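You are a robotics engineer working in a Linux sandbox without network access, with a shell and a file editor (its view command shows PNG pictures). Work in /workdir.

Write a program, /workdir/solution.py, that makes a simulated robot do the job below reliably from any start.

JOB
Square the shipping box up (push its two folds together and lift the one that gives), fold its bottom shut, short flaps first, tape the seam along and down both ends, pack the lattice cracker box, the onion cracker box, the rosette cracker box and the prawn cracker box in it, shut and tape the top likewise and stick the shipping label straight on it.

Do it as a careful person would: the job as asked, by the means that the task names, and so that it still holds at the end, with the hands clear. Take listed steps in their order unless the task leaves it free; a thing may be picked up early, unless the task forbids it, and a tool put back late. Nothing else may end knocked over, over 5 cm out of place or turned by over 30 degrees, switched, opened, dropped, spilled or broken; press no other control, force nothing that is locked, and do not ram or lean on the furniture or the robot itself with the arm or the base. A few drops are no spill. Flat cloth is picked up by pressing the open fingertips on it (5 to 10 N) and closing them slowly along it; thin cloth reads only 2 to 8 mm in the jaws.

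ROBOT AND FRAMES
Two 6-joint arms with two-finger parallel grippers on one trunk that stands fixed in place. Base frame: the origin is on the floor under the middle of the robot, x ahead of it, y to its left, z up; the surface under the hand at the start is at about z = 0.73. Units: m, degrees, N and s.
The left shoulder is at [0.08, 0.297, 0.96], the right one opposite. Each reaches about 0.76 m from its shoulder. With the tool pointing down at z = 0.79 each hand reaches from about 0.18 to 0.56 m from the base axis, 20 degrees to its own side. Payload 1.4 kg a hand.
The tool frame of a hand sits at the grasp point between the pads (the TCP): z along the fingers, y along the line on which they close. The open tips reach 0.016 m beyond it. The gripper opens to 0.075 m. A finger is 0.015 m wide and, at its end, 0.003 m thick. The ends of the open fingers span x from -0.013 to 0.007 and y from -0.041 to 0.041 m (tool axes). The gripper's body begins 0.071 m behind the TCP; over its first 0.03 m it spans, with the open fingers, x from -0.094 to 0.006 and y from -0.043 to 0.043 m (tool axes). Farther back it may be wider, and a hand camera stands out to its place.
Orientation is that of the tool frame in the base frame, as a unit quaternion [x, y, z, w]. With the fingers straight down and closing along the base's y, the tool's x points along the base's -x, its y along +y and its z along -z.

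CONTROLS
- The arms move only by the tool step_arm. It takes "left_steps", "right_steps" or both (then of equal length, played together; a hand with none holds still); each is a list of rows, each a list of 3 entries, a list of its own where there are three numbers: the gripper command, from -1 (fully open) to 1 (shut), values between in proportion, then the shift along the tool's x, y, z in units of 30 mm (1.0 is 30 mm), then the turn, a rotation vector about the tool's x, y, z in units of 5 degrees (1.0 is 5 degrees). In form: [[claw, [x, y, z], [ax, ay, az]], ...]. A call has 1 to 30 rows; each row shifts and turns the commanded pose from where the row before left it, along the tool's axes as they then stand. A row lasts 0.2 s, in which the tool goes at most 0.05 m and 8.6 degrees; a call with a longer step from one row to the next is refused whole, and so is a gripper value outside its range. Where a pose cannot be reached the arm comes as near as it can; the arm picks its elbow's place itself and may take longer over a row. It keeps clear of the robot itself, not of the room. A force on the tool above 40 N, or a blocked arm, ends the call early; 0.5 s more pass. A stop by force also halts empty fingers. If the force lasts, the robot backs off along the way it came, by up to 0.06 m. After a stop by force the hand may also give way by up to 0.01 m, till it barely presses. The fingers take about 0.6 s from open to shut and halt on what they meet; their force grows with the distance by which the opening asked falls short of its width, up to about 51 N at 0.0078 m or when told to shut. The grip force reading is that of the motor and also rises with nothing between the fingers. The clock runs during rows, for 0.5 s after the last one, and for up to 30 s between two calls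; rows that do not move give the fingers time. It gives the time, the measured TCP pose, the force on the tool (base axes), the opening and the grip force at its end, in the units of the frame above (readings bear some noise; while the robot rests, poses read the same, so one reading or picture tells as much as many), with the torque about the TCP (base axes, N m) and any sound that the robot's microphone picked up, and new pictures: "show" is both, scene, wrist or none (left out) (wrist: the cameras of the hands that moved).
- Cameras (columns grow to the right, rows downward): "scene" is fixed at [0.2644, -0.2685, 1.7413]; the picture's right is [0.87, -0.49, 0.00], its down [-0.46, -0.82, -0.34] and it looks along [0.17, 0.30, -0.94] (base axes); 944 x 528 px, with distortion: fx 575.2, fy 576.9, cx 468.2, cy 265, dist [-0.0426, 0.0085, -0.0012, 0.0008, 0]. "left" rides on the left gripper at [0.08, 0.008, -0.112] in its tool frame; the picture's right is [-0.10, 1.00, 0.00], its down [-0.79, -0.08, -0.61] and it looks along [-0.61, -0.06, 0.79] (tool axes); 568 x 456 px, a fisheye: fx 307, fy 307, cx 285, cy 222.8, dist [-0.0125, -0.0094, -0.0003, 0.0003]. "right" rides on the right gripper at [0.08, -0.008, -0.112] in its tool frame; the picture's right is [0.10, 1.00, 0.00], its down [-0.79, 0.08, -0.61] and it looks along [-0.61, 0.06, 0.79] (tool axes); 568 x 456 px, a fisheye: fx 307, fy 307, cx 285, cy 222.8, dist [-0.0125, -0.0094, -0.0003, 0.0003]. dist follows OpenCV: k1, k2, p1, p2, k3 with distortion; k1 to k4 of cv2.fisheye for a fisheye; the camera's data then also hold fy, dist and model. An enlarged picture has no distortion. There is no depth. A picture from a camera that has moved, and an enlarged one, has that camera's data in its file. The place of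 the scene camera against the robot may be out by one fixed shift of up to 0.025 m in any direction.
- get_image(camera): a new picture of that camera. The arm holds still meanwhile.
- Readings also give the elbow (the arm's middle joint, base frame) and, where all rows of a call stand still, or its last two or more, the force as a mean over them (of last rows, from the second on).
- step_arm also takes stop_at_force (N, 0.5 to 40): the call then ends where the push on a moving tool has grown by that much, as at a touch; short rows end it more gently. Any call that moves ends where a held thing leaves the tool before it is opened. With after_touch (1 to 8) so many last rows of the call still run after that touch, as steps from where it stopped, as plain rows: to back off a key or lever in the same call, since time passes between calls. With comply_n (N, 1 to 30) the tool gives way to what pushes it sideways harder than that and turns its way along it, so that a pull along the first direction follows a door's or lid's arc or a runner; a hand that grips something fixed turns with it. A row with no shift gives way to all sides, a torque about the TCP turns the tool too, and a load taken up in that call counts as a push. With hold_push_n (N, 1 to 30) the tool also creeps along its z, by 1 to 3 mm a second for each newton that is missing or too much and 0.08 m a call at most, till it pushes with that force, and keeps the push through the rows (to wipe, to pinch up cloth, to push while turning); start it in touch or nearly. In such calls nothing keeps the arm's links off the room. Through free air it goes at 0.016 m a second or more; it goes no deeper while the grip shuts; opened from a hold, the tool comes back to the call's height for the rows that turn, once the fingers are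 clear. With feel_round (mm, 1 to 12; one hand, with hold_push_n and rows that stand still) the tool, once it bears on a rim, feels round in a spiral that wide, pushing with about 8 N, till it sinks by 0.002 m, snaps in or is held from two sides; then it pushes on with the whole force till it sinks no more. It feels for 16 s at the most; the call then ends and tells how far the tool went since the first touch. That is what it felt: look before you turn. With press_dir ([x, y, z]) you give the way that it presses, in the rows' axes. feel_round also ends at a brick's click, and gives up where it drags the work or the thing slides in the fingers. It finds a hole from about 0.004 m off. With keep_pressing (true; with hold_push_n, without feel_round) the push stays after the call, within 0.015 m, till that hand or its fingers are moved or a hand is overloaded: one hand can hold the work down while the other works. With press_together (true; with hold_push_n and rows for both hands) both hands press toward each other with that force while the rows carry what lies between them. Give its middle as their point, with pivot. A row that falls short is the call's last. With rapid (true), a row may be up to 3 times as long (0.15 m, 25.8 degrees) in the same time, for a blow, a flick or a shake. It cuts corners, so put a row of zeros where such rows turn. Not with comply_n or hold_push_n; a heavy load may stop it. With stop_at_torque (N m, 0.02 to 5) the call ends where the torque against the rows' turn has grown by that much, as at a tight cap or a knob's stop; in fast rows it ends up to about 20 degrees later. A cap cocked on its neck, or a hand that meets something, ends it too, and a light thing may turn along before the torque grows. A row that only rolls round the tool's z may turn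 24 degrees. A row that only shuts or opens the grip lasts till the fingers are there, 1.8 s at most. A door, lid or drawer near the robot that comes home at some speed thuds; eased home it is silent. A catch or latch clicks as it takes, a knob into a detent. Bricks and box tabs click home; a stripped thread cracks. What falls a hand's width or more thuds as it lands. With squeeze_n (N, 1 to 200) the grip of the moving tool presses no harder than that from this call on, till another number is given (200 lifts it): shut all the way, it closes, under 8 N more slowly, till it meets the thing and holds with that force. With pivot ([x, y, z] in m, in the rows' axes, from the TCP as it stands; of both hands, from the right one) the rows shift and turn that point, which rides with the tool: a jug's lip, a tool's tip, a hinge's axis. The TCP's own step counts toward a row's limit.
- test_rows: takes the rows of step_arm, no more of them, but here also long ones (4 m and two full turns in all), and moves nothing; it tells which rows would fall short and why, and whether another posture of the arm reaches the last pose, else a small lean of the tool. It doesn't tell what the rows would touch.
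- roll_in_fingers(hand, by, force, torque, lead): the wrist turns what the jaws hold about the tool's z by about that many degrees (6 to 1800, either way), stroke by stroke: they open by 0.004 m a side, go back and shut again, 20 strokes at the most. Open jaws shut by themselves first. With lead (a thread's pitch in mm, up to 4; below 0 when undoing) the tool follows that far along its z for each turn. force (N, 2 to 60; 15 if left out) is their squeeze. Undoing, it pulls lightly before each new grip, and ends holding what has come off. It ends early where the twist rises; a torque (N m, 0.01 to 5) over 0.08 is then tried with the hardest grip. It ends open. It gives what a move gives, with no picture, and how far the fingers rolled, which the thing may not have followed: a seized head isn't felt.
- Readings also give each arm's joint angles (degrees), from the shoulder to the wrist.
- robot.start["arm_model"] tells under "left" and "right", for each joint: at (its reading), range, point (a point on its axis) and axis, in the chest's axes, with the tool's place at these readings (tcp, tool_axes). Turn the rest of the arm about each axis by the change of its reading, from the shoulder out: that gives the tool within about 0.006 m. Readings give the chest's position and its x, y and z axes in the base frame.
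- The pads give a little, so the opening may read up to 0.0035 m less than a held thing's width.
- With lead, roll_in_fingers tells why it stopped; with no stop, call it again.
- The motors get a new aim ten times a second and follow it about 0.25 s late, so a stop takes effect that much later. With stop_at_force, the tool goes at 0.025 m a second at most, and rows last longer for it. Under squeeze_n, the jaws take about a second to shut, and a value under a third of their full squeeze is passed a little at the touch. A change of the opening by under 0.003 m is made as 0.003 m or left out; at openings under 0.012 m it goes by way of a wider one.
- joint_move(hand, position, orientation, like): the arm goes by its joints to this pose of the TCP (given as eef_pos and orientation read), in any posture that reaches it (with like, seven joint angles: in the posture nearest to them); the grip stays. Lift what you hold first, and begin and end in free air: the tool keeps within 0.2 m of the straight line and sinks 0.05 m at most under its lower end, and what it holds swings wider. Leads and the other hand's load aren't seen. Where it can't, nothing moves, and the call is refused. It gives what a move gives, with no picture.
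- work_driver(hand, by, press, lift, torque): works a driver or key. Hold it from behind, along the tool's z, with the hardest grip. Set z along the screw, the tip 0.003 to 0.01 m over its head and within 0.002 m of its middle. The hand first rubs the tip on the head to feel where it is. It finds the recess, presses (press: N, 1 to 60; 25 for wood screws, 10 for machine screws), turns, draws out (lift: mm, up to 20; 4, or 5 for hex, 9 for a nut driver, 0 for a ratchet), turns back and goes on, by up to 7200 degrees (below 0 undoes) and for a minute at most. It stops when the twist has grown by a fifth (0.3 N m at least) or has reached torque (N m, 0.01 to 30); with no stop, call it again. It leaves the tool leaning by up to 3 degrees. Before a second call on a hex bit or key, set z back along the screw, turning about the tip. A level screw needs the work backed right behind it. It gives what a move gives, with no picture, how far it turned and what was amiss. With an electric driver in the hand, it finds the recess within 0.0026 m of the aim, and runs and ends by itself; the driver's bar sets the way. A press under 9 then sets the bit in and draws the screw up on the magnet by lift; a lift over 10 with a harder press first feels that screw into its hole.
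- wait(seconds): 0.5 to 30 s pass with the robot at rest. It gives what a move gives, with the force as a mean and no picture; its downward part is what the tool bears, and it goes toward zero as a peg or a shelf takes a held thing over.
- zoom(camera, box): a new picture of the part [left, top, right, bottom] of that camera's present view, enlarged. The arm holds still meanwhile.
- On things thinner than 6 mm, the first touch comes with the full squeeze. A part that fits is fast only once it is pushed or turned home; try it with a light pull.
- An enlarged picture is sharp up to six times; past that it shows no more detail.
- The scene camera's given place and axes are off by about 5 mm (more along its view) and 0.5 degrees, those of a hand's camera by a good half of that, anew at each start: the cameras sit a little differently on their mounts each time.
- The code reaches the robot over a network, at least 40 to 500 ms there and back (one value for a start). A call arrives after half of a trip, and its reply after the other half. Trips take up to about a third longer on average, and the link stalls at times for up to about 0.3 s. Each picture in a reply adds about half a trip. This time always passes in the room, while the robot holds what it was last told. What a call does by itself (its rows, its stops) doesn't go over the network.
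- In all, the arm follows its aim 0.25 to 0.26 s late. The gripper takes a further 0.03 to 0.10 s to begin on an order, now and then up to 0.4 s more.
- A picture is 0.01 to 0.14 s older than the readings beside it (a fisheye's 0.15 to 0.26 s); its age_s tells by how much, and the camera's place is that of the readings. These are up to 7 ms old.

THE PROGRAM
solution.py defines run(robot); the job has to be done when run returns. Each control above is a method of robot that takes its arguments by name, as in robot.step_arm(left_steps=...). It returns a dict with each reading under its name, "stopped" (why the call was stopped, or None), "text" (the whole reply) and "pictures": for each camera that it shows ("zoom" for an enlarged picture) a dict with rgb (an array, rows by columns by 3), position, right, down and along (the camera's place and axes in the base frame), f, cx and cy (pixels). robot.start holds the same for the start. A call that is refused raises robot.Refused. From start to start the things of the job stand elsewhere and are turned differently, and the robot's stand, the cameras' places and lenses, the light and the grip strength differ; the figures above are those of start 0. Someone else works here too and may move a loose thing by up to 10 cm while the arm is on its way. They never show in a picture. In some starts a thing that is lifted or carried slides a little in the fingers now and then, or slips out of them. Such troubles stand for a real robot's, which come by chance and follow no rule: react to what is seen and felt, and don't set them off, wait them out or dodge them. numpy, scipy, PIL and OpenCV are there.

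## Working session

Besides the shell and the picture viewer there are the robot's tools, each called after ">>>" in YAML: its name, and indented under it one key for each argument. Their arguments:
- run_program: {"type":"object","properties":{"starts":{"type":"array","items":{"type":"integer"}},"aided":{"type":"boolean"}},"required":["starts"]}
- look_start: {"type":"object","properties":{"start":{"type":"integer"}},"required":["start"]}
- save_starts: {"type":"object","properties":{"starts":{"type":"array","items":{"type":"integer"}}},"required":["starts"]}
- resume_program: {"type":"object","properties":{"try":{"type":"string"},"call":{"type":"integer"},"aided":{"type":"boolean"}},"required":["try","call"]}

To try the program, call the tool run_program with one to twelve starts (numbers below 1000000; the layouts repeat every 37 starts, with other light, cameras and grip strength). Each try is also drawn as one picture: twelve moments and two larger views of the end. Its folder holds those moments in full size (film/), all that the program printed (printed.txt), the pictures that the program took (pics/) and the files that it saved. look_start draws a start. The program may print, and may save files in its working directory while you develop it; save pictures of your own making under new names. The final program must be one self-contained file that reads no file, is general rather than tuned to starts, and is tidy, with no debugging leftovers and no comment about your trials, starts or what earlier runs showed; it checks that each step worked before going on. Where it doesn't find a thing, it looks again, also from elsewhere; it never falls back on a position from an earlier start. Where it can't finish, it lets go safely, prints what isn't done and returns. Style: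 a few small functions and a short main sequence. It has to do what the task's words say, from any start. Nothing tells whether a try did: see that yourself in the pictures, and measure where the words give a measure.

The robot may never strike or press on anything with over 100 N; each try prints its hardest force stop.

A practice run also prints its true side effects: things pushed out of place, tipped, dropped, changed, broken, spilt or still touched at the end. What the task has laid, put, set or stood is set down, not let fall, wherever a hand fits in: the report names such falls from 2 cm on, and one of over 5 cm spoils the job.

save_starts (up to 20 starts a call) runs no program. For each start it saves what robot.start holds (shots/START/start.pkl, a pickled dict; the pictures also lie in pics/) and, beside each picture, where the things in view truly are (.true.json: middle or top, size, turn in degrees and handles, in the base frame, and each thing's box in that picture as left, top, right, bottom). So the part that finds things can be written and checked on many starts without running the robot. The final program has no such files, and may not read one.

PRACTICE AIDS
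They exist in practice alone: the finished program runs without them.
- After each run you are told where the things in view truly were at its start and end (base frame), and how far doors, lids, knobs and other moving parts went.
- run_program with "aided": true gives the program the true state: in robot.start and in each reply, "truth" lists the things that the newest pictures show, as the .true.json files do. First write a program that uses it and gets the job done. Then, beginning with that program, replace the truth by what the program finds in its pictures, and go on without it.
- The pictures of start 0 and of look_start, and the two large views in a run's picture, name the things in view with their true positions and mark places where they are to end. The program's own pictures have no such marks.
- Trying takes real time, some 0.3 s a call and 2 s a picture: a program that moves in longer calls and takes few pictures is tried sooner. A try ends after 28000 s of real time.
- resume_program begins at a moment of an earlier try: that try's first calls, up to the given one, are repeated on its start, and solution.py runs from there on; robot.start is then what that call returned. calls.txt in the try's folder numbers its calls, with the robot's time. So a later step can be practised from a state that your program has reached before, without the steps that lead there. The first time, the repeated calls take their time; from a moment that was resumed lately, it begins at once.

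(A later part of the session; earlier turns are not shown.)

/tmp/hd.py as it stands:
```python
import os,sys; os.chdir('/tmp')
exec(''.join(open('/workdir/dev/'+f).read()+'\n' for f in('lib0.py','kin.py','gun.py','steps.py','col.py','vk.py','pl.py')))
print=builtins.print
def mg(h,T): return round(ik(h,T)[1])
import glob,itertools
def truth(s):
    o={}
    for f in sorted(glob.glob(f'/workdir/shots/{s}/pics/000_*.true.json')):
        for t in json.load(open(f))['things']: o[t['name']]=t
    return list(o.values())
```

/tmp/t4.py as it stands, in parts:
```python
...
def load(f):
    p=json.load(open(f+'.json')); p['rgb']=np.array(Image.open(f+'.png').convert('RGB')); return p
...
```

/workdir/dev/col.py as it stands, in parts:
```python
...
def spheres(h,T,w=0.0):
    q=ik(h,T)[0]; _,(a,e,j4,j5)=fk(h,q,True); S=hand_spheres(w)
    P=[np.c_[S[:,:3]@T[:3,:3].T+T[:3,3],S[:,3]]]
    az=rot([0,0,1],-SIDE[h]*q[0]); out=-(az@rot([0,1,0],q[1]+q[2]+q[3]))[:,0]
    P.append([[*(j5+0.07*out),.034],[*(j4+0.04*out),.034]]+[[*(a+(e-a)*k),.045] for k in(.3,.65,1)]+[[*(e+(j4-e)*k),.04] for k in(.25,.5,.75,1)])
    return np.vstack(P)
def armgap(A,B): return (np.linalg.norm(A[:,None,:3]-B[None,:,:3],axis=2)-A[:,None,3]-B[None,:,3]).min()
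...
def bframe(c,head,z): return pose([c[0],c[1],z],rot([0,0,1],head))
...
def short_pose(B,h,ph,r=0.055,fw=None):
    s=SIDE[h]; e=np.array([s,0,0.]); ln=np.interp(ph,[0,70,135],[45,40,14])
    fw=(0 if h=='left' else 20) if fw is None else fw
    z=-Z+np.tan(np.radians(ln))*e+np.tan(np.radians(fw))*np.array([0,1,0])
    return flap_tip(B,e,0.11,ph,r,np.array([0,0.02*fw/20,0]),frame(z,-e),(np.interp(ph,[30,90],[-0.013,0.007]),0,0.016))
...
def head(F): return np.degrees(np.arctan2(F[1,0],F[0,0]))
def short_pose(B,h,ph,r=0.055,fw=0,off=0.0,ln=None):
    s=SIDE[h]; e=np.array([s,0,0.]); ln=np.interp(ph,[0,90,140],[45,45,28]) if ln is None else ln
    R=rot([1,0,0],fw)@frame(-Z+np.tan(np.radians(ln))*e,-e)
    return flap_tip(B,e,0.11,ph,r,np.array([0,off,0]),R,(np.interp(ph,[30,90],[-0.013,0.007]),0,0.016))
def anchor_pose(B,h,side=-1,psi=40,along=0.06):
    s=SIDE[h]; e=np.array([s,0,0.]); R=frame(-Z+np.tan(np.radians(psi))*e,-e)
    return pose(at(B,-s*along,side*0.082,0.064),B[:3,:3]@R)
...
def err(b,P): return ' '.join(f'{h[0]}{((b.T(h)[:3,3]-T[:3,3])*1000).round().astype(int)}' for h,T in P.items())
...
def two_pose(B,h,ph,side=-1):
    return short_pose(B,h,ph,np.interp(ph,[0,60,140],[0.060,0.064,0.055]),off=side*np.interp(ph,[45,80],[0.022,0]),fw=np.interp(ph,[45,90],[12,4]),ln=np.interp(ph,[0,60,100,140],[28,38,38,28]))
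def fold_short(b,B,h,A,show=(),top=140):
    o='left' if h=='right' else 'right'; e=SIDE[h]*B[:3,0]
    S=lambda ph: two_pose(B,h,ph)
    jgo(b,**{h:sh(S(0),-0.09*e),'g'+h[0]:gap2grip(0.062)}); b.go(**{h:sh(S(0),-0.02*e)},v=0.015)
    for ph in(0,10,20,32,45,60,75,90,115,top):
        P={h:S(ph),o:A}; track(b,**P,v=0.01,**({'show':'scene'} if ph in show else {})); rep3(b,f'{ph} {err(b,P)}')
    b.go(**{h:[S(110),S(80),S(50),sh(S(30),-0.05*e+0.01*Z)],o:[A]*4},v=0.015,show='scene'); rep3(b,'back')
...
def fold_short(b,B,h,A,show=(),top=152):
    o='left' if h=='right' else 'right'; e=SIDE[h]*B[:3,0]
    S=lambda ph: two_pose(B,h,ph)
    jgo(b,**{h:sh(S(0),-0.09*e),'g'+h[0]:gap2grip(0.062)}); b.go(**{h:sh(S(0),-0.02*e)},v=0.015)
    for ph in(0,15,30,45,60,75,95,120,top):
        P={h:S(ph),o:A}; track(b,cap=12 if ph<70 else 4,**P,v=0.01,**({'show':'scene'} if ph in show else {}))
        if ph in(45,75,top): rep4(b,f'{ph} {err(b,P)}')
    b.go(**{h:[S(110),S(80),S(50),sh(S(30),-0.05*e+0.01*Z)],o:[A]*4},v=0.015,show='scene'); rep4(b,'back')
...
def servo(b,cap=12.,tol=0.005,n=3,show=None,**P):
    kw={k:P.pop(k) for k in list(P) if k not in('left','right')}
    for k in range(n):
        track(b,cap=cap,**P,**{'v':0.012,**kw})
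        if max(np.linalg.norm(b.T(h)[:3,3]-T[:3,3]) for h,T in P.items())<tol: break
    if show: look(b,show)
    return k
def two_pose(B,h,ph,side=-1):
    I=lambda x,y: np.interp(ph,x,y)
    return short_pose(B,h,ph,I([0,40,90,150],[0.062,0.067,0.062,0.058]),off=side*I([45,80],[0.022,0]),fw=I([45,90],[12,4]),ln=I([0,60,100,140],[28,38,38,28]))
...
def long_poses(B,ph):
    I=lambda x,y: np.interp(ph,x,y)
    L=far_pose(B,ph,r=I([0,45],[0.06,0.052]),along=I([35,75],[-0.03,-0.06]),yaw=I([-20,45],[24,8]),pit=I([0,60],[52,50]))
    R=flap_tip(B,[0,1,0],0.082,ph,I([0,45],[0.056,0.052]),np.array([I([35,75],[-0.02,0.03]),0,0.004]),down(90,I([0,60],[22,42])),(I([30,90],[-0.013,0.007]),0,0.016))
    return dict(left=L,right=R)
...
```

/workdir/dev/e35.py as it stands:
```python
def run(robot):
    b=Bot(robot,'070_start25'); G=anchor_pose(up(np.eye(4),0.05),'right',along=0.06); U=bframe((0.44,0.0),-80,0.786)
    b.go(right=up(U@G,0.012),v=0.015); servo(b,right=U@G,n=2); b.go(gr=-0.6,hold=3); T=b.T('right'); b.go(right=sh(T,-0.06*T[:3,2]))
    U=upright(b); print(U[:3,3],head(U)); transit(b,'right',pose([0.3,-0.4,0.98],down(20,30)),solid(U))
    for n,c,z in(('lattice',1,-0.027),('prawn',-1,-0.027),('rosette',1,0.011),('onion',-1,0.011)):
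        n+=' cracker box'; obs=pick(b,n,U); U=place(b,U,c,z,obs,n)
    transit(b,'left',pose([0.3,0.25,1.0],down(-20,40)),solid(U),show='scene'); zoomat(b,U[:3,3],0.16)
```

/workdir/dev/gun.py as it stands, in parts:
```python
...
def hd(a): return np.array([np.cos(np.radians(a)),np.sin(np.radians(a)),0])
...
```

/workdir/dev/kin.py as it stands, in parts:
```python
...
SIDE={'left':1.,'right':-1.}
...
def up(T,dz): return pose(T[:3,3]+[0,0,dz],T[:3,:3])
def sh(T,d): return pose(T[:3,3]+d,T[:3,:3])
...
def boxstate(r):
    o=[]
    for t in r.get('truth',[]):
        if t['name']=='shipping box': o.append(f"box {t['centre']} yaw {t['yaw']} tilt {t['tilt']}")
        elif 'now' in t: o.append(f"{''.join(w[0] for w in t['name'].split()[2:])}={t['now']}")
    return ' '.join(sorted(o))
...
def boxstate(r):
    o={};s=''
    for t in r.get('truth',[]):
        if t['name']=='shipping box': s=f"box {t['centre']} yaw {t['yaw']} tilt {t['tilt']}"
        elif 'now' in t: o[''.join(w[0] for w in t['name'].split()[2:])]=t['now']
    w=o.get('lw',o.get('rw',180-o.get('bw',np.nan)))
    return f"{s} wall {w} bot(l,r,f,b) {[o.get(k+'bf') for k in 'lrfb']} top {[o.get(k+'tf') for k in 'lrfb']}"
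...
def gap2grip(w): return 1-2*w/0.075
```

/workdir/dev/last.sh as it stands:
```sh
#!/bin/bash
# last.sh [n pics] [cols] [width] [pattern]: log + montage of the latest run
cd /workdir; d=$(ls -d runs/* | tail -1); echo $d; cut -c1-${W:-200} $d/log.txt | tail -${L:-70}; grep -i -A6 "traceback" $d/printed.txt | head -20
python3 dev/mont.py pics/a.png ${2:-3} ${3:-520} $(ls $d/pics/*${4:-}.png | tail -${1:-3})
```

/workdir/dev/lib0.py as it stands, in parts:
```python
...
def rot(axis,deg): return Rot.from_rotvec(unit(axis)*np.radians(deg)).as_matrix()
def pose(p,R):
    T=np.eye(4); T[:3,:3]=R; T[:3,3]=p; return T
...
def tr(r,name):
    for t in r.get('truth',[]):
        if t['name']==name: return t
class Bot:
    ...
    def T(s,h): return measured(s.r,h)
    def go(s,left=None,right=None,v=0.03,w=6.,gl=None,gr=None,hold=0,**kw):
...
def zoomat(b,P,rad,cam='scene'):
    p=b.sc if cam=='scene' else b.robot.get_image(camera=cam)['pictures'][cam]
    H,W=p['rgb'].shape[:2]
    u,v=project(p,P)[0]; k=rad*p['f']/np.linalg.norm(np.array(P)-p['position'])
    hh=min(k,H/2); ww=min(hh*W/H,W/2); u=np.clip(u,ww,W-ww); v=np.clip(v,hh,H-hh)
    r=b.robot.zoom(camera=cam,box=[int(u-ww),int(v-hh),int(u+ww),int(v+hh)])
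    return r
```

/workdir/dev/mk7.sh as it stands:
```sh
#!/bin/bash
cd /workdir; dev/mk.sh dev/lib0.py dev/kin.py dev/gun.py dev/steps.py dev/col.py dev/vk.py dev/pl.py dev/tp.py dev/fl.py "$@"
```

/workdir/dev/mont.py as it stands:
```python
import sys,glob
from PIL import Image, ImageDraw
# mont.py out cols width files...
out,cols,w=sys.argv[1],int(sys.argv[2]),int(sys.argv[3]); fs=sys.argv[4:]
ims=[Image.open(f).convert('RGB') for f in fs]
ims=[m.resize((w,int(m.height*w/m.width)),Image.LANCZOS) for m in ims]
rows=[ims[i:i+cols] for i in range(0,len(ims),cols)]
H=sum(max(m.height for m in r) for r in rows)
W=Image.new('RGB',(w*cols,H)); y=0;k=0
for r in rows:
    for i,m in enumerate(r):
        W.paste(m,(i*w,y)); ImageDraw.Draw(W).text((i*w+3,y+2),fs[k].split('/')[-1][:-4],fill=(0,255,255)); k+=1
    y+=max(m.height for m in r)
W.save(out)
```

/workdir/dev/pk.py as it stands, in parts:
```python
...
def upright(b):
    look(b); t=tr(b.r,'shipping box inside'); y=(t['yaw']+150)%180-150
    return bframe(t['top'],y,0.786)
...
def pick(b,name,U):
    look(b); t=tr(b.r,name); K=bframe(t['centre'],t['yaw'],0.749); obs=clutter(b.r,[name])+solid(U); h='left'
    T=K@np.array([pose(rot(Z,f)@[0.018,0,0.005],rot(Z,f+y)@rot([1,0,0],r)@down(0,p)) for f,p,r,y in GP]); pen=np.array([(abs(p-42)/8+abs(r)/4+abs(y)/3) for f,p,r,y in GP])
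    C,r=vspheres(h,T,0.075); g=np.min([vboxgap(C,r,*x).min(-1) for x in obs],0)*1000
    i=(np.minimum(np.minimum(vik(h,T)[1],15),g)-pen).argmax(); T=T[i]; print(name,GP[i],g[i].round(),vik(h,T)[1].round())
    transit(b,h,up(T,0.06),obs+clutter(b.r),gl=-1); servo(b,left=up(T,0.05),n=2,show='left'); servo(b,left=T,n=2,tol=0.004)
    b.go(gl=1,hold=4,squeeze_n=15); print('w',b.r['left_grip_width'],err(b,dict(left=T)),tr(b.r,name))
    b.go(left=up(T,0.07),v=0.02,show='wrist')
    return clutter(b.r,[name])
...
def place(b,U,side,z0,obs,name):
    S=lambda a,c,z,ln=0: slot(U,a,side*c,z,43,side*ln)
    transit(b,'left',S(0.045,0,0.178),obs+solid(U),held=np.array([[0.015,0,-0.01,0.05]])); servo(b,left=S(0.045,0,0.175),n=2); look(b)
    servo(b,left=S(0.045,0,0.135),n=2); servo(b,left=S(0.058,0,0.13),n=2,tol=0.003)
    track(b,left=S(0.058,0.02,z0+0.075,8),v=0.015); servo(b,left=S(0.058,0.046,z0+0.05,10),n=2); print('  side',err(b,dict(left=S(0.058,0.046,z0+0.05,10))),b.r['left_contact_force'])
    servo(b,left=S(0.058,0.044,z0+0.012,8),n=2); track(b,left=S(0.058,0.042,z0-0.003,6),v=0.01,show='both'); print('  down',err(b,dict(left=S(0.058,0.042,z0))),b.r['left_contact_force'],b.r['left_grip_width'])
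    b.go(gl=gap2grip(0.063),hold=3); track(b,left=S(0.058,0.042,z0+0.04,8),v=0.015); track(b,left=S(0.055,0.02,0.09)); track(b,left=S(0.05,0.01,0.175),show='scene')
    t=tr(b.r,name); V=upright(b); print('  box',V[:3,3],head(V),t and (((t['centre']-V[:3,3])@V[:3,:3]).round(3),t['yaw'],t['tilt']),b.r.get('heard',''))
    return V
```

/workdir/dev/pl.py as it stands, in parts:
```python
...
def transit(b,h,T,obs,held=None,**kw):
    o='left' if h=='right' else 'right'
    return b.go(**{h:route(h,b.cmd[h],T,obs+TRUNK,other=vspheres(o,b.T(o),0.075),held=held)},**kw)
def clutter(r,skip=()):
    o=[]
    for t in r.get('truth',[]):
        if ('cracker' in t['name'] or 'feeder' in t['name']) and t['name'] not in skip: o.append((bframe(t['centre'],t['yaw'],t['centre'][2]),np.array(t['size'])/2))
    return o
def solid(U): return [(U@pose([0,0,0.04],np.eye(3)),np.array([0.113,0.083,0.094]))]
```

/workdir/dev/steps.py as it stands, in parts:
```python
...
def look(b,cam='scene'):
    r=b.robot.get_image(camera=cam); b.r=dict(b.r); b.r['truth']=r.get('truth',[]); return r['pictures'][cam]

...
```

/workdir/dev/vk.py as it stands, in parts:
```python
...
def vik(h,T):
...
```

View /workdir/pics/a.png

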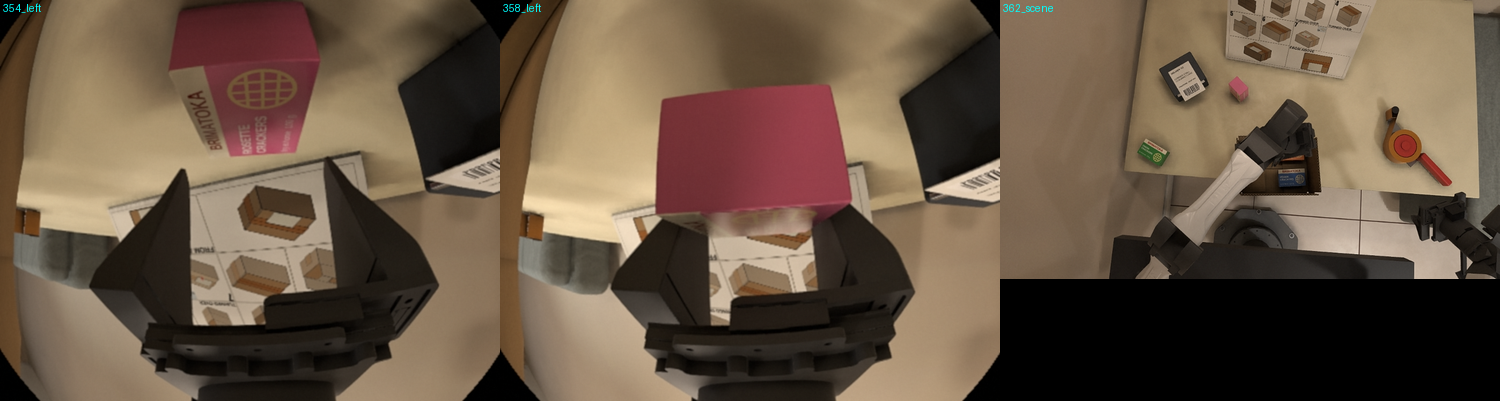

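```bash
cd /workdir; cat > /tmp/t16.py <<'E'
exec(open('/tmp/hd.py').read())
H=pickle.load(open('/workdir/runs/072_start25/cmds.pkl','rb'))
for t in sorted(H):
    if 566<t<586: T=H[t][0]['left']; print(t,T[:3,3].round(3),vik('left',T)[0].round(),H[t][1]['left'])
print([t for t in truth(25) if 'leaf' in t['name'] or 'card' in t['name']])
for s in (0,3,6): print([t['name'] for t in truth(s) if 'shipping box' not in t['name']])
E
python3 /tmp/t16.py; ls shots/25/pics; python3 dev/mont.py pics/a.png 2 780 shots/25/pics/000_scene.png shots/6/pics/000_scene.png shots/0/pics/000_scene.png shots/12/pics/000_scene.png
```

```text
567.5 [0.627 0.137 0.748] [ 14.  61.  74.   5.  79. -13.] -1
568.5 [0.624 0.138 0.744] [ 14.  61.  74.   4.  79. -13.] -1
571.8 [0.624 0.138 0.744] [ 14.  61.  74.   4.  79. -13.] 1
573.6 [0.627 0.138 0.824] [ 14.  53.  71.  15.  79. -13.] 1
578.1 [0.661 0.095 0.878] [ 16.  51.  68.   9.  73. -30.] 1
583.5 [ 0.457 -0.064  0.964] [ 37.  38.  63.  44.  62. -35.] 1
584.5 [ 0.456 -0.068  0.973] [ 37.  38.  62.  45.  62. -35.] 1
[]
['lattice cracker box', 'onion cracker box', 'rosette cracker box', 'prawn cracker box', 'shipping label', 'label feeder']
['lattice cracker box', 'onion cracker box', 'rosette cracker box', 'prawn cracker box', 'shipping label', 'label feeder']
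['lattice cracker box', 'onion cracker box', 'rosette cracker box', 'prawn cracker box', 'shipping label', 'label feeder']
000_left.json
000_left.png
000_left.true.json
000_right.json
000_right.png
000_right.true.json
000_scene.json
000_scene.png
000_scene.true.json
```

View /workdir/pics/a.png

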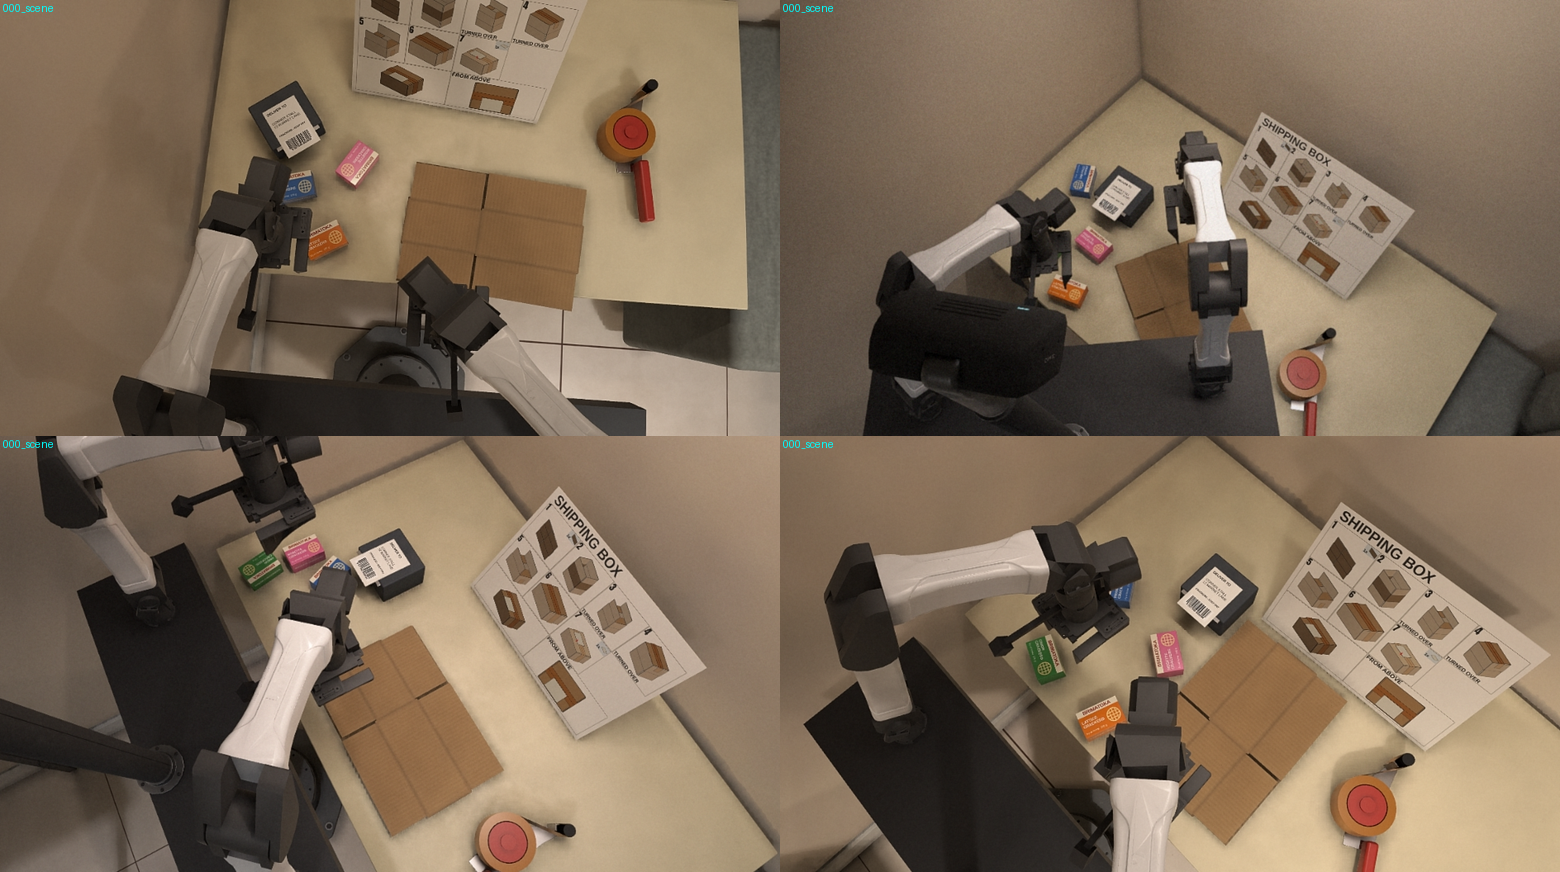

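```bash
cd /workdir
tail -1 runs/072_start25/calls.txt; cat > /tmp/t17.py <<'E'
exec(open('/tmp/hd.py').read())
def swing(B,h,ph,psi=40,along=0.06):
    Hn=B@pose([0,-0.082,0.004],np.eye(3)); return Hn@pose([0,0,0],rot([1,0,0],-ph))@np.linalg.inv(Hn)@anchor_pose(B,h,psi=psi,along=along)
for z in(0.833,0.908):
  for c in((0.45,-0.08,-85),(0.42,-0.1,-85),(0.45,-0.02,-85),(0.48,-0.1,-85)):
    B=bframe(c[:2],c[2],z); o=''
    for h in SIDE:
        k='left' if h=='right' else 'right'
        H=short_pose(B,k,95,0.055,off=0.03,fw=0,ln=38)
        o+=f" | {h[0]} {[mg(h,swing(B,h,p)) for p in(0,30,55)]} deep {min(mg(h,two_pose(B,h,p)) for p in(0,30,60,110,140,166))} hold {mg(k,H)} gap {armgap(spheres(h,swing(B,h,55)),spheres(k,H,0.03))*1000:.0f} long {min(mg(h,long_poses(B,p)[h]) for p in(-25,0,30,60,94))}"
    print(z,c,o)
E
python3 /tmp/t17.py
```

```text
351 664.3 s zoom
0.833 (0.45, -0.08, -85)  | l [61, 27, -37] deep 49 hold 36 gap 65 long 45 | r [40, -3, -45] deep 31 hold 47 gap 65 long 46
0.833 (0.42, -0.1, -85)  | l [64, 35, -18] deep 52 hold 35 gap 65 long 51 | r [37, 1, -40] deep 28 hold 53 gap 65 long 40
0.833 (0.45, -0.02, -85)  | l [58, 23, -28] deep 56 hold 40 gap 65 long 49 | r [47, 1, -47] deep 41 hold 54 gap 65 long 41
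0.833 (0.48, -0.1, -85)  | l [60, 14, -66] deep 33 hold 28 gap 65 long 27 | r [34, -13, -61] deep 27 hold 30 gap 65 long 47
0.908 (0.45, -0.08, -85)  | l [47, 10, -49] deep 37 hold 21 gap 65 long 31 | r [23, -20, -53] deep 26 hold 35 gap 65 long 30
0.908 (0.42, -0.1, -85)  | l [50, 20, -30] deep 38 hold 24 gap 65 long 39 | r [22, -14, -54] deep 25 hold 43 gap 65 long 31
0.908 (0.45, -0.02, -85)  | l [45, 7, -37] deep 39 hold 25 gap 65 long 41 | r [31, -17, -57] deep 30 hold 39 gap 65 long 25
0.908 (0.48, -0.1, -85)  | l [44, -22, -78] deep 22 hold 12 gap 65 long 5 | r [18, -39, -70] deep 22 hold 13 gap 65 long 30
```

```bash
cd /workdir; cat > /tmp/t17.py <<'E'
exec(open('/tmp/hd.py').read())
def swing(B,h,ph,psi=40,along=0.06):
    Hn=B@pose([0,0.082,0.004],np.eye(3)); return Hn@pose([0,0,0],rot([1,0,0],ph))@np.linalg.inv(Hn)@anchor_pose(B,h,1,psi=psi,along=along)
for z in(0.833,0.908):
  for c in((0.45,-0.08,-85),(0.42,-0.1,-85),(0.45,-0.02,-85),(0.45,-0.04,-70),(0.48,-0.1,-85)):
    B=bframe(c[:2],c[2],z); o=''
    for h in SIDE:
        k='left' if h=='right' else 'right'
        H=short_pose(B,k,95,0.055,off=-0.03,fw=0,ln=38)
        o+=f" | {h[0]} {[[mg(h,swing(B,h,p,psi)) for p in(0,30,55)] for psi in (40,55)]} hold {mg(k,H)}"
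    print(z,c,o)
E
python3 /tmp/t17.py
```

```text
0.833 (0.45, -0.08, -85)  | l [[18, 63, 50], [41, 58, 38]] hold 39 | r [[14, 36, 34], [17, 31, 30]] hold 60
0.833 (0.42, -0.1, -85)  | l [[30, 66, 49], [44, 62, 36]] hold 36 | r [[21, 34, 28], [20, 27, 27]] hold 63
0.833 (0.45, -0.02, -85)  | l [[30, 58, 42], [39, 52, 36]] hold 49 | r [[12, 44, 40], [24, 39, 38]] hold 57
0.833 (0.45, -0.04, -70)  | l [[51, 62, 45], [49, 51, 32]] hold 25 | r [[-39, 25, 25], [-43, 15, 17]] hold 67
0.833 (0.48, -0.1, -85)  | l [[-25, 60, 52], [22, 58, 43]] hold 34 | r [[-20, 32, 31], [-18, 26, 27]] hold 52
0.908 (0.45, -0.08, -85)  | l [[-21, 62, 53], [26, 58, 51]] hold 29 | r [[-22, 36, 34], [-7, 31, 30]] hold 49
0.908 (0.42, -0.1, -85)  | l [[7, 66, 54], [38, 62, 48]] hold 30 | r [[2, 34, 33], [4, 27, 27]] hold 53
0.908 (0.45, -0.02, -85)  | l [[7, 58, 47], [33, 52, 43]] hold 35 | r [[-27, 44, 40], [-2, 39, 38]] hold 48
0.908 (0.45, -0.04, -70)  | l [[36, 72, 50], [49, 59, 41]] hold 14 | r [[-62, 25, 25], [-63, 15, 17]] hold 60
0.908 (0.48, -0.1, -85)  | l [[-47, 49, 52], [-6, 58, 51]] hold 23 | r [[-43, 32, 31], [-38, 26, 27]] hold 41
```

```bash
cd /workdir; cat > dev/top.py <<'E'
def rep5(b,tag,hs=('left','right')):
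    s=boxstate(b.r).replace('None','-'); import re
    print(f'{tag} t={b.r["time"]:.0f}',' '.join(f'{h[0]}F{np.round(b.r[h+"_contact_force"]).astype(int)}' for h in hs),re.sub(r'(?<=\d)\.\d(?=[,\] ])','',s[s.find('yaw'):s.find(' bot')]+s[s.find(' top'):]),s[4:s.find('yaw')],b.r.get('heard',''))
rep4=rep5
def swing(B,h,ph,psi=50,along=0.06):
    Hn=B@pose([0,0.082,0.004],np.eye(3)); return Hn@pose([0,0,0],rot([1,0,0],ph))@np.linalg.inv(Hn)@anchor_pose(B,h,1,psi=psi,along=along)
def take(b,h,T,obs):
    transit(b,h,sh(T,-0.05*T[:3,2]),obs,**{'g'+h[0]:-0.5}); servo(b,**{h:T},n=2); b.go(**{'g'+h[0]:1},hold=4,squeeze_n=200); print('w',b.r[h+'_grip_width'])
def leave(b,h):
    b.go(**{'g'+h[0]:-0.4},hold=2); T=b.T(h); b.go(**{h:sh(T,-0.05*T[:3,2])})
def fold_top(b,U,to):
    B=up(U,0.047); take(b,'right',anchor_pose(B,'right',along=0.07),solid(U)); B=up(to,0.047); A=anchor_pose(B,'right',along=0.07)
    b.go(right=up(A,0.005),v=0.015); servo(b,right=A,n=2); U=upright(b); B=up(U,0.047); A=b.T('right'); print(U[:3,3],head(U))
    transit(b,'left',sh(two_pose(B,'left',0),-0.06*B[:3,0]),solid(U)+clutter(b.r)); fold_short(b,B,'left',A,top=166)
    U=upright(b); B=up(U,0.047); A=swing(B,'left',0); take(b,'left',A,solid(U)); leave(b,'right'); e=-B[:3,0]
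    S=lambda ph: short_pose(B,'right',ph,np.interp(ph,[0,40,90],[0.062,0.065,0.058]),off=np.interp(ph,[0,60],[0,-0.033]),fw=4,ln=np.interp(ph,[0,60,90],[30,40,45]))
    transit(b,'right',sh(S(0),-0.04*e),solid(U),gr=gap2grip(0.04))
    for ph in(0,15,30,45,60,80,95):
        P=dict(right=S(ph),left=A); servo(b,cap=12,n=2,**P,show='scene' if ph in(45,95) else None)
        if ph in(45,95): rep5(b,f'{ph} {err(b,P)}')
    for ph in(15,30,45,58):
        P=dict(right=S(95),left=swing(B,'left',ph)); servo(b,cap=12,n=2,**P,show='scene' if ph in(30,58) else None); rep5(b,f'swing {ph} {err(b,P)}')
    b.go(right=[S(80),S(50),sh(S(30),-0.05*e+0.01*Z)],left=[swing(B,'left',p) for p in(55,45,30)],v=0.015,show='scene'); rep5(b,'off')
    leave(b,'left'); U=upright(b); rep5(b,'free'); return up(U,0.047)
def squeeze_long(b,B):
    a,c=B[:3,0],B[:3,1]; S=lambda ph: long_poses(B,ph); L=S(-20)['left']; R=S(0)['right']; U=up(B,-0.047)
    transit(b,'left',sh(L,-0.03*a+0.05*Z),solid(U),gl=1); transit(b,'right',sh(R,-0.04*c),solid(U),gr=-1)
    b.go(left=L,right=sh(R,-0.025*c),show='scene'); rep4(b,'ready')
    for ph in(0,15,28,40,52,64,78,94):
        P=S(ph); k=servo(b,cap=14,n=3,**P,show='scene' if ph in(40,94) else None); rep4(b,f'{ph} {k} {err(b,P)}')
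    P=[S(70),S(45),S(20)]
    b.go(**{h:[p[h] for p in P]+[up(P[-1][h],0.04)] for h in SIDE},v=0.015,show='scene'); rep4(b,'rest')
E
cat > dev/e36.py <<'E'
def run(robot):
    b=Bot(robot,'072_start25'); U=upright(b)
    B=fold_top(b,U,bframe((0.45,-0.06),-83,0.786)); squeeze_long(b,B)
E
dev/mk7.sh dev/pk.py dev/top.py dev/e36.py
```

```text
(no output)
```

>>> resume_program:
  try: "072_start25"
  call: 351
  aided: true

```text
start 25: the program crashed; ended at 670 s after 9 calls; force stops 0; side effects: order carton front top is still touched; order rosette was dropped, not set down; rosette cracker box was let fall 83 cm into its place; picture: runs/073_start25/film.png
truly, at the start (base frame, m): shipping box middle [0.487, -0.078, 0.732], turned -96.0 degrees; lattice cracker box middle [0.438, 0.198, 0.749], turned -59.0 degrees; shipping box inside top [0.443, -0.074, 0.813], turned -96.0 degrees; onion cracker box middle [0.428, 0.38, 0.749], turned -116.0 degrees; rosette cracker box middle [0.608, 0.143, 0.749], turned 148.0 degrees; prawn cracker box middle [0.547, 0.274, 0.749], turned -74.0 degrees; shipping label middle [0.665, 0.283, 0.805], turned -54.0 degrees; shipping box left bottom flap middle [0.403, -0.04, 0.738], turned to 0.0 degrees (shut 90.0, open 0.0); shipping box front bottom flap middle [0.396, -0.069, 0.732], turned to 0.0 degrees (shut 90.0, open 0.0); shipping box back bottom flap middle [0.381, -0.229, 0.741], turned to 0.0 degrees (shut 90.0, open 0.0); shipping box left wall middle [0.49, -0.048, 0.738], turned to 2.0 degrees (shut 90.0, open 0.0); shipping box back wall middle [0.472, -0.238, 0.741], turned to 178.0 degrees (shut 90.0, open 0.0); label feeder middle [0.686, 0.298, 0.767], turned -54.0 degrees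; shipping box left top flap middle [0.577, -0.057, 0.738], turned to 0.0 degrees (shut 90.0, open 0.0); shipping box front top flap middle [0.578, -0.087, 0.732], turned to 0.0 degrees (shut 90.0, open 0.0); shipping box back top flap middle [0.562, -0.247, 0.741], turned to 0.0 degrees (shut 90.0, open 0.0)
truly, at the end (base frame, m): shipping box middle [0.366, -0.071, 0.784], turned 98.0 degrees; lattice cracker box middle [0.431, 0.197, 0.749], turned -57.0 degrees; onion cracker box middle [0.428, 0.38, 0.749], turned -116.0 degrees; rosette cracker box middle [0.217, 0.007, 0.065], turned 54.0 degrees; prawn cracker box middle [0.423, -0.107, 0.757], turned -73.0 degrees; shipping label middle [0.665, 0.283, 0.805], turned -54.0 degrees; shipping box front top flap middle [0.366, -0.071, 0.875], turned to -1.5 degrees (shut 90.0, open 0.0); shipping box left top flap middle [0.462, -0.168, 0.87], turned to -1.4 degrees (shut 90.0, open 0.0); shipping box left wall middle [0.461, -0.168, 0.783], turned to 87.6 degrees (shut 90.0, open 0.0); shipping box left bottom flap middle [0.454, -0.128, 0.736], turned to 89.8 degrees (shut 90.0, open 0.0); shipping box back top flap middle [0.529, -0.043, 0.874], turned to -1.3 degrees (shut 90.0, open 0.0); shipping box front bottom flap middle [0.406, -0.065, 0.733], turned to 90.1 degrees (shut 90.0, open 0.0); shipping box right top flap middle [0.433, 0.054, 0.87], turned to 0.7 degrees (shut 90.0, open 0.0); shipping box back wall middle [0.527, -0.043, 0.782], turned to 92.4 degrees (shut 90.0, open 0.0); shipping box back bottom flap middle [0.487, -0.048, 0.732], turned to 89.5 degrees (shut 90.0, open 0.0); shipping box right bottom flap middle [0.439, 0.014, 0.737], turned to 91.2 degrees (shut 90.0, open 0.0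)
truly, parts that move: shipping box left bottom flap turns from 90 (shut) to 0 (open) degrees: 0 at the start, 0 to 89.9 on the way, 89.8 at the end; shipping box front bottom flap turns from 90 (shut) to 0 (open) degrees: 0 at the start, 0 to 90.2 on the way, 90.1 at the end; shipping box back bottom flap turns from 90 (shut) to 0 (open) degrees: 0 at the start, 0 to 89.6 on the way, 89.5 at the end; shipping box left wall turns from 90 (shut) to 0 (open) degrees: 2 at the start, 2 to 87.6 on the way, 87.6 at the end; shipping box back wall turns from 90 (shut) to 0 (open) degrees: 178 at the start, 92.4 to 178 on the way, 92.4 at the end; shipping box left top flap turns from 90 (shut) to 0 (open) degrees: 0 at the start, -1.6 to 0 on the way, -1.4 at the end; shipping box front top flap turns from 90 (shut) to 0 (open) degrees: 0 at the start, -2.2 to 0 on the way, -1.5 at the end; shipping box back top flap turns from 90 (shut) to 0 (open) degrees: 0 at the start, -1.4 to 0 on the way, -1.3 at the end
Traceback (most recent call last):
  File "solution.py", line 771, in run
    B=fold_top(b,U,bframe((0.45,-0.06),-83,0.786)); squeeze_long(b,B)
  File "solution.py", line 749, in fold_top
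    b.go(right=up(A,0.005),v=0.015); servo(b,right=A,n=2); U=upright(b); B=up(U,0.047); A=b.T('right'); print(U[:3,3],head(U))
                                                             ~~~~~~~^^^
  File "solution.py", line 708, in upright
    look(b); t=tr(b.r,'shipping box inside'); y=(t['yaw']+150)%180-150
                                                 ~^^^^^^^
TypeError: 'NoneType' object is not subscriptable
```

```bash
cd /workdir; W=190 dev/last.sh 1 1 800
```

```text
runs/073_start25
w 0.0027
Traceback (most recent call last):
  File "solution.py", line 771, in run
    B=fold_top(b,U,bframe((0.45,-0.06),-83,0.786)); squeeze_long(b,B)
```

```bash
cd /workdir
python3 - <<'E'
s=open('/workdir/dev/pk.py').read()
s=s.replace("look(b); t=tr(b.r,'shipping box inside'); y=(t['yaw']+150)%180-150\n    return bframe(t['top'],y,0.786)",
"""look(b); t=tr(b.r,'shipping box inside')
    if t: return bframe(t['top'],(t['yaw']+150)%180-150,0.786)
    t=tr(b.r,'shipping box'); y=(t['yaw']+150)%180-150; return bframe(np.array(t['centre'])+0.082*hd(y+90),y,0.786)""")
s=s.replace("held=np.array([[0.015,0,-0.01,0.05]])); servo(b,left=S(0.045,0,0.175),n=2); look(b)","held=np.array([[0.015,0,-0.01,0.05]])); servo(b,left=S(0.045,0,0.175),n=2); look(b)\n    if b.r['left_grip_width']<0.04: print('LOST',tr(b.r,name)); return U")
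s=s.replace("squeeze_n=15","squeeze_n=25")
open('/workdir/dev/pk.py','w').write(s)
s=open('/workdir/dev/e35.py').read()
s=s.replace("; zoomat(b,U[:3,3],0.16)","\n    U=upright(b); B=fold_top(b,U,bframe((0.45,-0.06),-83,0.786)); squeeze_long(b,B)")
open('/workdir/dev/e36.py','w').write(s)
E
dev/mk7.sh dev/pk.py dev/top.py dev/e36.py
```

```text
(no output)
```

>>> resume_program:
  try: "070_start25"
  call: 236
  aided: true

```text
start 25: the program ran to its end; ended at 795 s after 187 calls; force stops 0; side effects: order carton back top is still touched; order carton front top is still touched; picture: runs/074_start25/film.png
truly, at the start (base frame, m): shipping box middle [0.487, -0.078, 0.732], turned -96.0 degrees; lattice cracker box middle [0.438, 0.198, 0.749], turned -59.0 degrees; shipping box inside top [0.443, -0.074, 0.813], turned -96.0 degrees; onion cracker box middle [0.428, 0.38, 0.749], turned -116.0 degrees; rosette cracker box middle [0.608, 0.143, 0.749], turned 148.0 degrees; prawn cracker box middle [0.547, 0.274, 0.749], turned -74.0 degrees; shipping label middle [0.665, 0.283, 0.805], turned -54.0 degrees; shipping box left bottom flap middle [0.403, -0.04, 0.738], turned to 0.0 degrees (shut 90.0, open 0.0); shipping box front bottom flap middle [0.396, -0.069, 0.732], turned to 0.0 degrees (shut 90.0, open 0.0); shipping box back bottom flap middle [0.381, -0.229, 0.741], turned to 0.0 degrees (shut 90.0, open 0.0); shipping box left wall middle [0.49, -0.048, 0.738], turned to 2.0 degrees (shut 90.0, open 0.0); shipping box back wall middle [0.472, -0.238, 0.741], turned to 178.0 degrees (shut 90.0, open 0.0); label feeder middle [0.686, 0.298, 0.767], turned -54.0 degrees; shipping box left top flap middle [0.577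, -0.057, 0.738], turned to 0.0 degrees (shut 90.0, open 0.0); shipping box front top flap middle [0.578, -0.087, 0.732], turned to 0.0 degrees (shut 90.0, open 0.0); shipping box back top flap middle [0.562, -0.247, 0.741], turned to 0.0 degrees (shut 90.0, open 0.0)
truly, at the end (base frame, m): shipping box middle [0.407, -0.165, 0.791], turned 113.0 degrees; lattice cracker box middle [0.525, -0.167, 0.76], turned -70.0 degrees; shipping box inside top [0.48, -0.13, 0.746], turned 113.0 degrees; onion cracker box middle [0.466, -0.191, 0.761], turned 114.0 degrees; rosette cracker box middle [0.54, -0.161, 0.798], turned 109.0 degrees; prawn cracker box middle [0.539, 0.265, 0.749], turned -70.0 degrees; shipping label middle [0.665, 0.283, 0.805], turned -54.0 degrees; shipping box back top flap middle [0.556, -0.103, 0.882], turned to 3.2 degrees (shut 90.0, open 0.0); shipping box right top flap middle [0.457, -0.068, 0.843], turned to 90.8 degrees (shut 90.0, open 0.0); shipping box front top flap middle [0.41, -0.171, 0.882], turned to 0.8 degrees (shut 90.0, open 0.0); shipping box right wall middle [0.438, -0.027, 0.8], turned to 87.6 degrees (shut 90.0, open 0.0); shipping box back wall middle [0.555, -0.096, 0.791], turned to 92.4 degrees (shut 90.0, open 0.0); shipping box right bottom flap middle [0.453, -0.061, 0.75], turned to 90.2 degrees (shut 90.0, open 0.0); shipping box left top flap middle [0.512, -0.208, 0.855], turned to 54.6 degrees (shut 90.0, open 0.0); shipping box back bottom flap middle [0.516, -0.108, 0.74], turned to 89.9 degrees (shut 90.0, open 0.0); shipping box front bottom flap middle [0.442, -0.146, 0.74], turned to 89.9 degrees (shut 90.0, open 0.0)
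truly, parts that move: shipping box left bottom flap turns from 90 (shut) to 0 (open) degrees: 0 at the start, 0 to 89.9 on the way, 89.7 at the end; shipping box front bottom flap turns from 90 (shut) to 0 (open) degrees: 0 at the start, 0 to 90.2 on the way, 89.9 at the end; shipping box back bottom flap turns from 90 (shut) to 0 (open) degrees: 0 at the start, 0 to 90 on the way, 89.9 at the end; shipping box left wall turns from 90 (shut) to 0 (open) degrees: 2 at the start, 2 to 87.6 on the way, 87.6 at the end; shipping box back wall turns from 90 (shut) to 0 (open) degrees: 178 at the start, 92.4 to 178 on the way, 92.4 at the end; shipping box left top flap turns from 90 (shut) to 0 (open) degrees: 0 at the start, -1.8 to 92.7 on the way, 54.6 at the end; shipping box front top flap turns from 90 (shut) to 0 (open) degrees: 0 at the start, -6.3 to 1.1 on the way, 0.8 at the end; shipping box back top flap turns from 90 (shut) to 0 (open) degrees: 0 at the start, -5 to 56.3 on the way, 3.2 at the end
```

```bash
cd /workdir; W=190 dev/last.sh 1 1 800 | grep -v "side l\|down l\|^w 0.05"
```

```text
runs/074_start25
[0.442 0.001 0.786] -80.0
lattice cracker box (0, 42, 0, 0) 29.0 51.0
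  box [ 0.462 -0.002  0.786] -79.0 (array([ 0.049,  0.028, -0.029]), -80.0, 0) 
prawn cracker box (0, 42, 0, 0) 25.0 44.0
STOPPED stopped in row 4 (left hand): the held thing left the tool; the commanded pose is now the measured one
LOST {'name': 'prawn cracker box', 'centre': [0.539, 0.265, 0.749], 'size': [0.085, 0.054, 0.038], 'yaw': -70.0, 'tilt': 0, 'foot_top_z': [0.73, 0.768]}
rosette cracker box (180, 36, 0, 0) 16.0 35.0
  box [ 0.481 -0.002  0.786] -79.0 (array([0.046, 0.022, 0.009]), 99.0, 0) 
onion cracker box (180, 42, 0, 0) 65.0 50.0
  box [ 0.466 -0.003  0.786] -81.0 (array([ 0.05 , -0.028, -0.029]), 100.0, 0) 
w 0.0027
[ 0.447 -0.059  0.786] -82.0
ff l[ 5 -2 10] r[ 3 -6 -3] t=678 lF[-1 -2  3] rF[0 2 1] yaw 96 tilt 90 wall 87 top [-1, 170, -1, -1] [0.372, -0.075, 0.782]  
back t=682 lF[1 0 0] rF[ 1 -4  2] yaw 97 tilt 90 wall 87 top [-1, 91, -1, -1] [0.371, -0.074, 0.782]  
w 0.0027
45 r[2 4 1] l[1 0 1] t=710 lF[-4  4  0] rF[ 3 -4  0] yaw 97 tilt 90 wall 87 top [44, 91, -1, -1] [0.371, -0.076, 0.783]  
95 r[-4  3 -1] l[0 0 1] t=718 lF[1 4 4] rF[0 0 5] yaw 97 tilt 90 wall 87 top [90, 91, -5, -2] [0.371, -0.076, 0.783]  
swing 15 r[-3  2 -3] l[ 1 -1  2] t=721 lF[0 3 6] rF[2 1 3] yaw 97 tilt 90 wall 87 top [91, 91, -4, 11] [0.37, -0.077, 0.782]  
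swing 30 r[-2  0 -3] l[ 1 -1  4] t=722 lF[-2  3  9] rF[3 0 3] yaw 97 tilt 90 wall 87 top [92, 91, -5, 27] [0.371, -0.077, 0.783]  
swing 45 r[-2 -1 -3] l[ 1 -3  5] t=725 lF[-1  1  5] rF[2 0 1] yaw 96 tilt 90 wall 87 top [92, 91, -5, 44] [0.372, -0.077, 0.782]  
swing 58 r[-4 -1 -2] l[ 1 -1  6] t=728 lF[ 0 -2  7] rF[1 0 1] yaw 96 tilt 90 wall 87 top [91, 91, -6, 56] [0.372, -0.077, 0.782]  
off t=731 lF[-1  0 -1] rF[-3  1  0] yaw 97 tilt 90 wall 87 top [80, 91, -1, 29] [0.37, -0.079, 0.782]  
free t=734 lF[ 2 -1  0] rF[-2  0  0] yaw 97 tilt 90 wall 87 top [79, 91, -1, 26] [0.37, -0.079, 0.783]  
ready t=750 lF[-3  3  5] rF[-1  0  1] yaw 123 tilt 90 wall 87 top [53, 90, 0, 0] [0.464, -0.18, 0.783]  
0 2 l[16 -1 13] r[0 0 1] t=754 lF[3 1 7] rF[0 0 0] yaw 119 tilt 90 wall 87 top [53, 90, 0, 3] [0.459, -0.183, 0.783]  
15 2 l[16 -3 17] r[0 0 1] t=757 lF[4 1 5] rF[ 2  1 -1] yaw 115 tilt 90 wall 87 top [53, 90, 0, 4] [0.434, -0.181, 0.783]  
28 2 l[20 -3 22] r[-3 -3  1] t=761 lF[ 3 -1  6] rF[-6  0  5] yaw 114 tilt 90 wall 87 top [53, 90, 1, 4] [0.424, -0.179, 0.783]  
40 2 l[33 -2 29] r[-4  5  4] t=764 lF[ 7 -3  4] rF[-19   0  14] yaw 114 tilt 90 wall 87 top [53, 90, 1, 7] [0.434, -0.175, 0.783]  
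STOPPED stopped in row 2 (left hand): the arm was blocked; the commanded pose is now the measured one
52 2 l[46  0 42] r[ -6  -9 -13] t=769 lF[ 0 -1  0] rF[0 0 0] yaw 111 tilt 90 wall 87 top [53, 90, 0, 7] [0.429, -0.161, 0.782]  
STOPPED stopped in row 4 (left hand): the arm was blocked; the commanded pose is now the measured one
64 2 l[46 -5 48] r[-11  -5  -9] t=776 lF[ 5 -2  6] rF[-2 -1  0] yaw 112 tilt 90 wall 87 top [54, 90, 0, 7] [0.426, -0.158, 0.783]  
STOPPED stopped in row 5 (left hand): the arm was blocked; the commanded pose is now the measured one
STOPPED stopped in row 4 (left hand): the arm was blocked; the commanded pose is now the measured one
78 2 l[55 -7 62] r[-16   6  -6] t=782 lF[ 1 -1  0] rF[-1  1 -1] yaw 114 tilt 90 wall 87 top [54, 90, 0, 7] [0.432, -0.157, 0.782]  
STOPPED stopped in row 4 (left hand): the arm was blocked; the commanded pose is now the measured one
STOPPED stopped in row 9 (left hand): the arm was blocked; the commanded pose is now the measured one
94 2 l[61 -5 76] r[-12   5  -3] t=790 lF[ 1 -1  1] rF[0 0 0] yaw 115 tilt 90 wall 87 top [54, 90, 0, 7] [0.44, -0.157, 0.782]  
rest t=794 lF[ 0  0 -2] rF[-1  0 -1] yaw 113 tilt 90 wall 87 top [54, 90, 0, 3] [0.407, -0.165, 0.791]  
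```

```bash
cd /workdir; d=runs/074_start25/pics; ls $d/*scene.png | tail -12 | tr '\n' ' '; cat > /tmp/t16.py <<'E'
exec(open('/tmp/hd.py').read())
H=pickle.load(open('/workdir/runs/074_start25/cmds.pkl','rb'))
for t in sorted(H):
    if 730<t<752: print(t,*[f"{H[t][0][h][:3,3].round(3)} {vik(h,H[t][0][h])[0].round()}" for h in SIDE])
E
python3 /tmp/t16.py; python3 dev/mont.py pics/a.png 3 520 $(ls $d/*scene.png | tail -7 | head -3)
```

```text
runs/074_start25/pics/413_scene.png runs/074_start25/pics/414_scene.png runs/074_start25/pics/428_scene.png runs/074_start25/pics/435_scene.png runs/074_start25/pics/439_scene.png runs/074_start25/pics/444_scene.png runs/074_start25/pics/445_scene.png runs/074_start25/pics/448_scene.png runs/074_start25/pics/452_scene.png runs/074_start25/pics/465_scene.png runs/074_start25/pics/478_scene.png runs/074_start25/pics/479_scene.png 731.2 [0.496 0.002 0.889] [ 30.  27. 110.  -9.  66. -55.] [ 0.453 -0.214  0.905] [  4.  27.  89.  62.  55. -94.]
733.2 [0.496 0.002 0.889] [ 30.  27. 110.  -9.  66. -55.] [ 0.453 -0.214  0.905] [  4.  27.  89.  62.  55. -94.]
734.5 [0.473 0.037 0.92 ] [ 28.  17. 117.  -6.  64. -57.] [ 0.453 -0.214  0.905] [  4.  27.  89.  62.  55. -94.]
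739.7 [0.542 0.011 0.956] [ 25.  34.  77.  22.  64. -23.] [ 0.453 -0.214  0.905] [  4.  27.  89.  62.  55. -94.]
748.4 [0.542 0.011 0.956] [ 25.  34.  77.  22.  64. -23.] [ 0.308 -0.066  0.903] [ 46.   9. 113.  41. 104.  37.]
749.6 [ 0.546 -0.018  0.906] [ 28.  41.  79.  13.  66. -20.] [ 0.322 -0.065  0.903] [ 44.  11. 110.  41. 103.  35.]
751.2 [ 0.528 -0.029  0.893] [ 29.  41.  81.  12.  63. -23.] [ 0.352 -0.061  0.907] [ 41.  16. 103.  43. 103.  32.]
```

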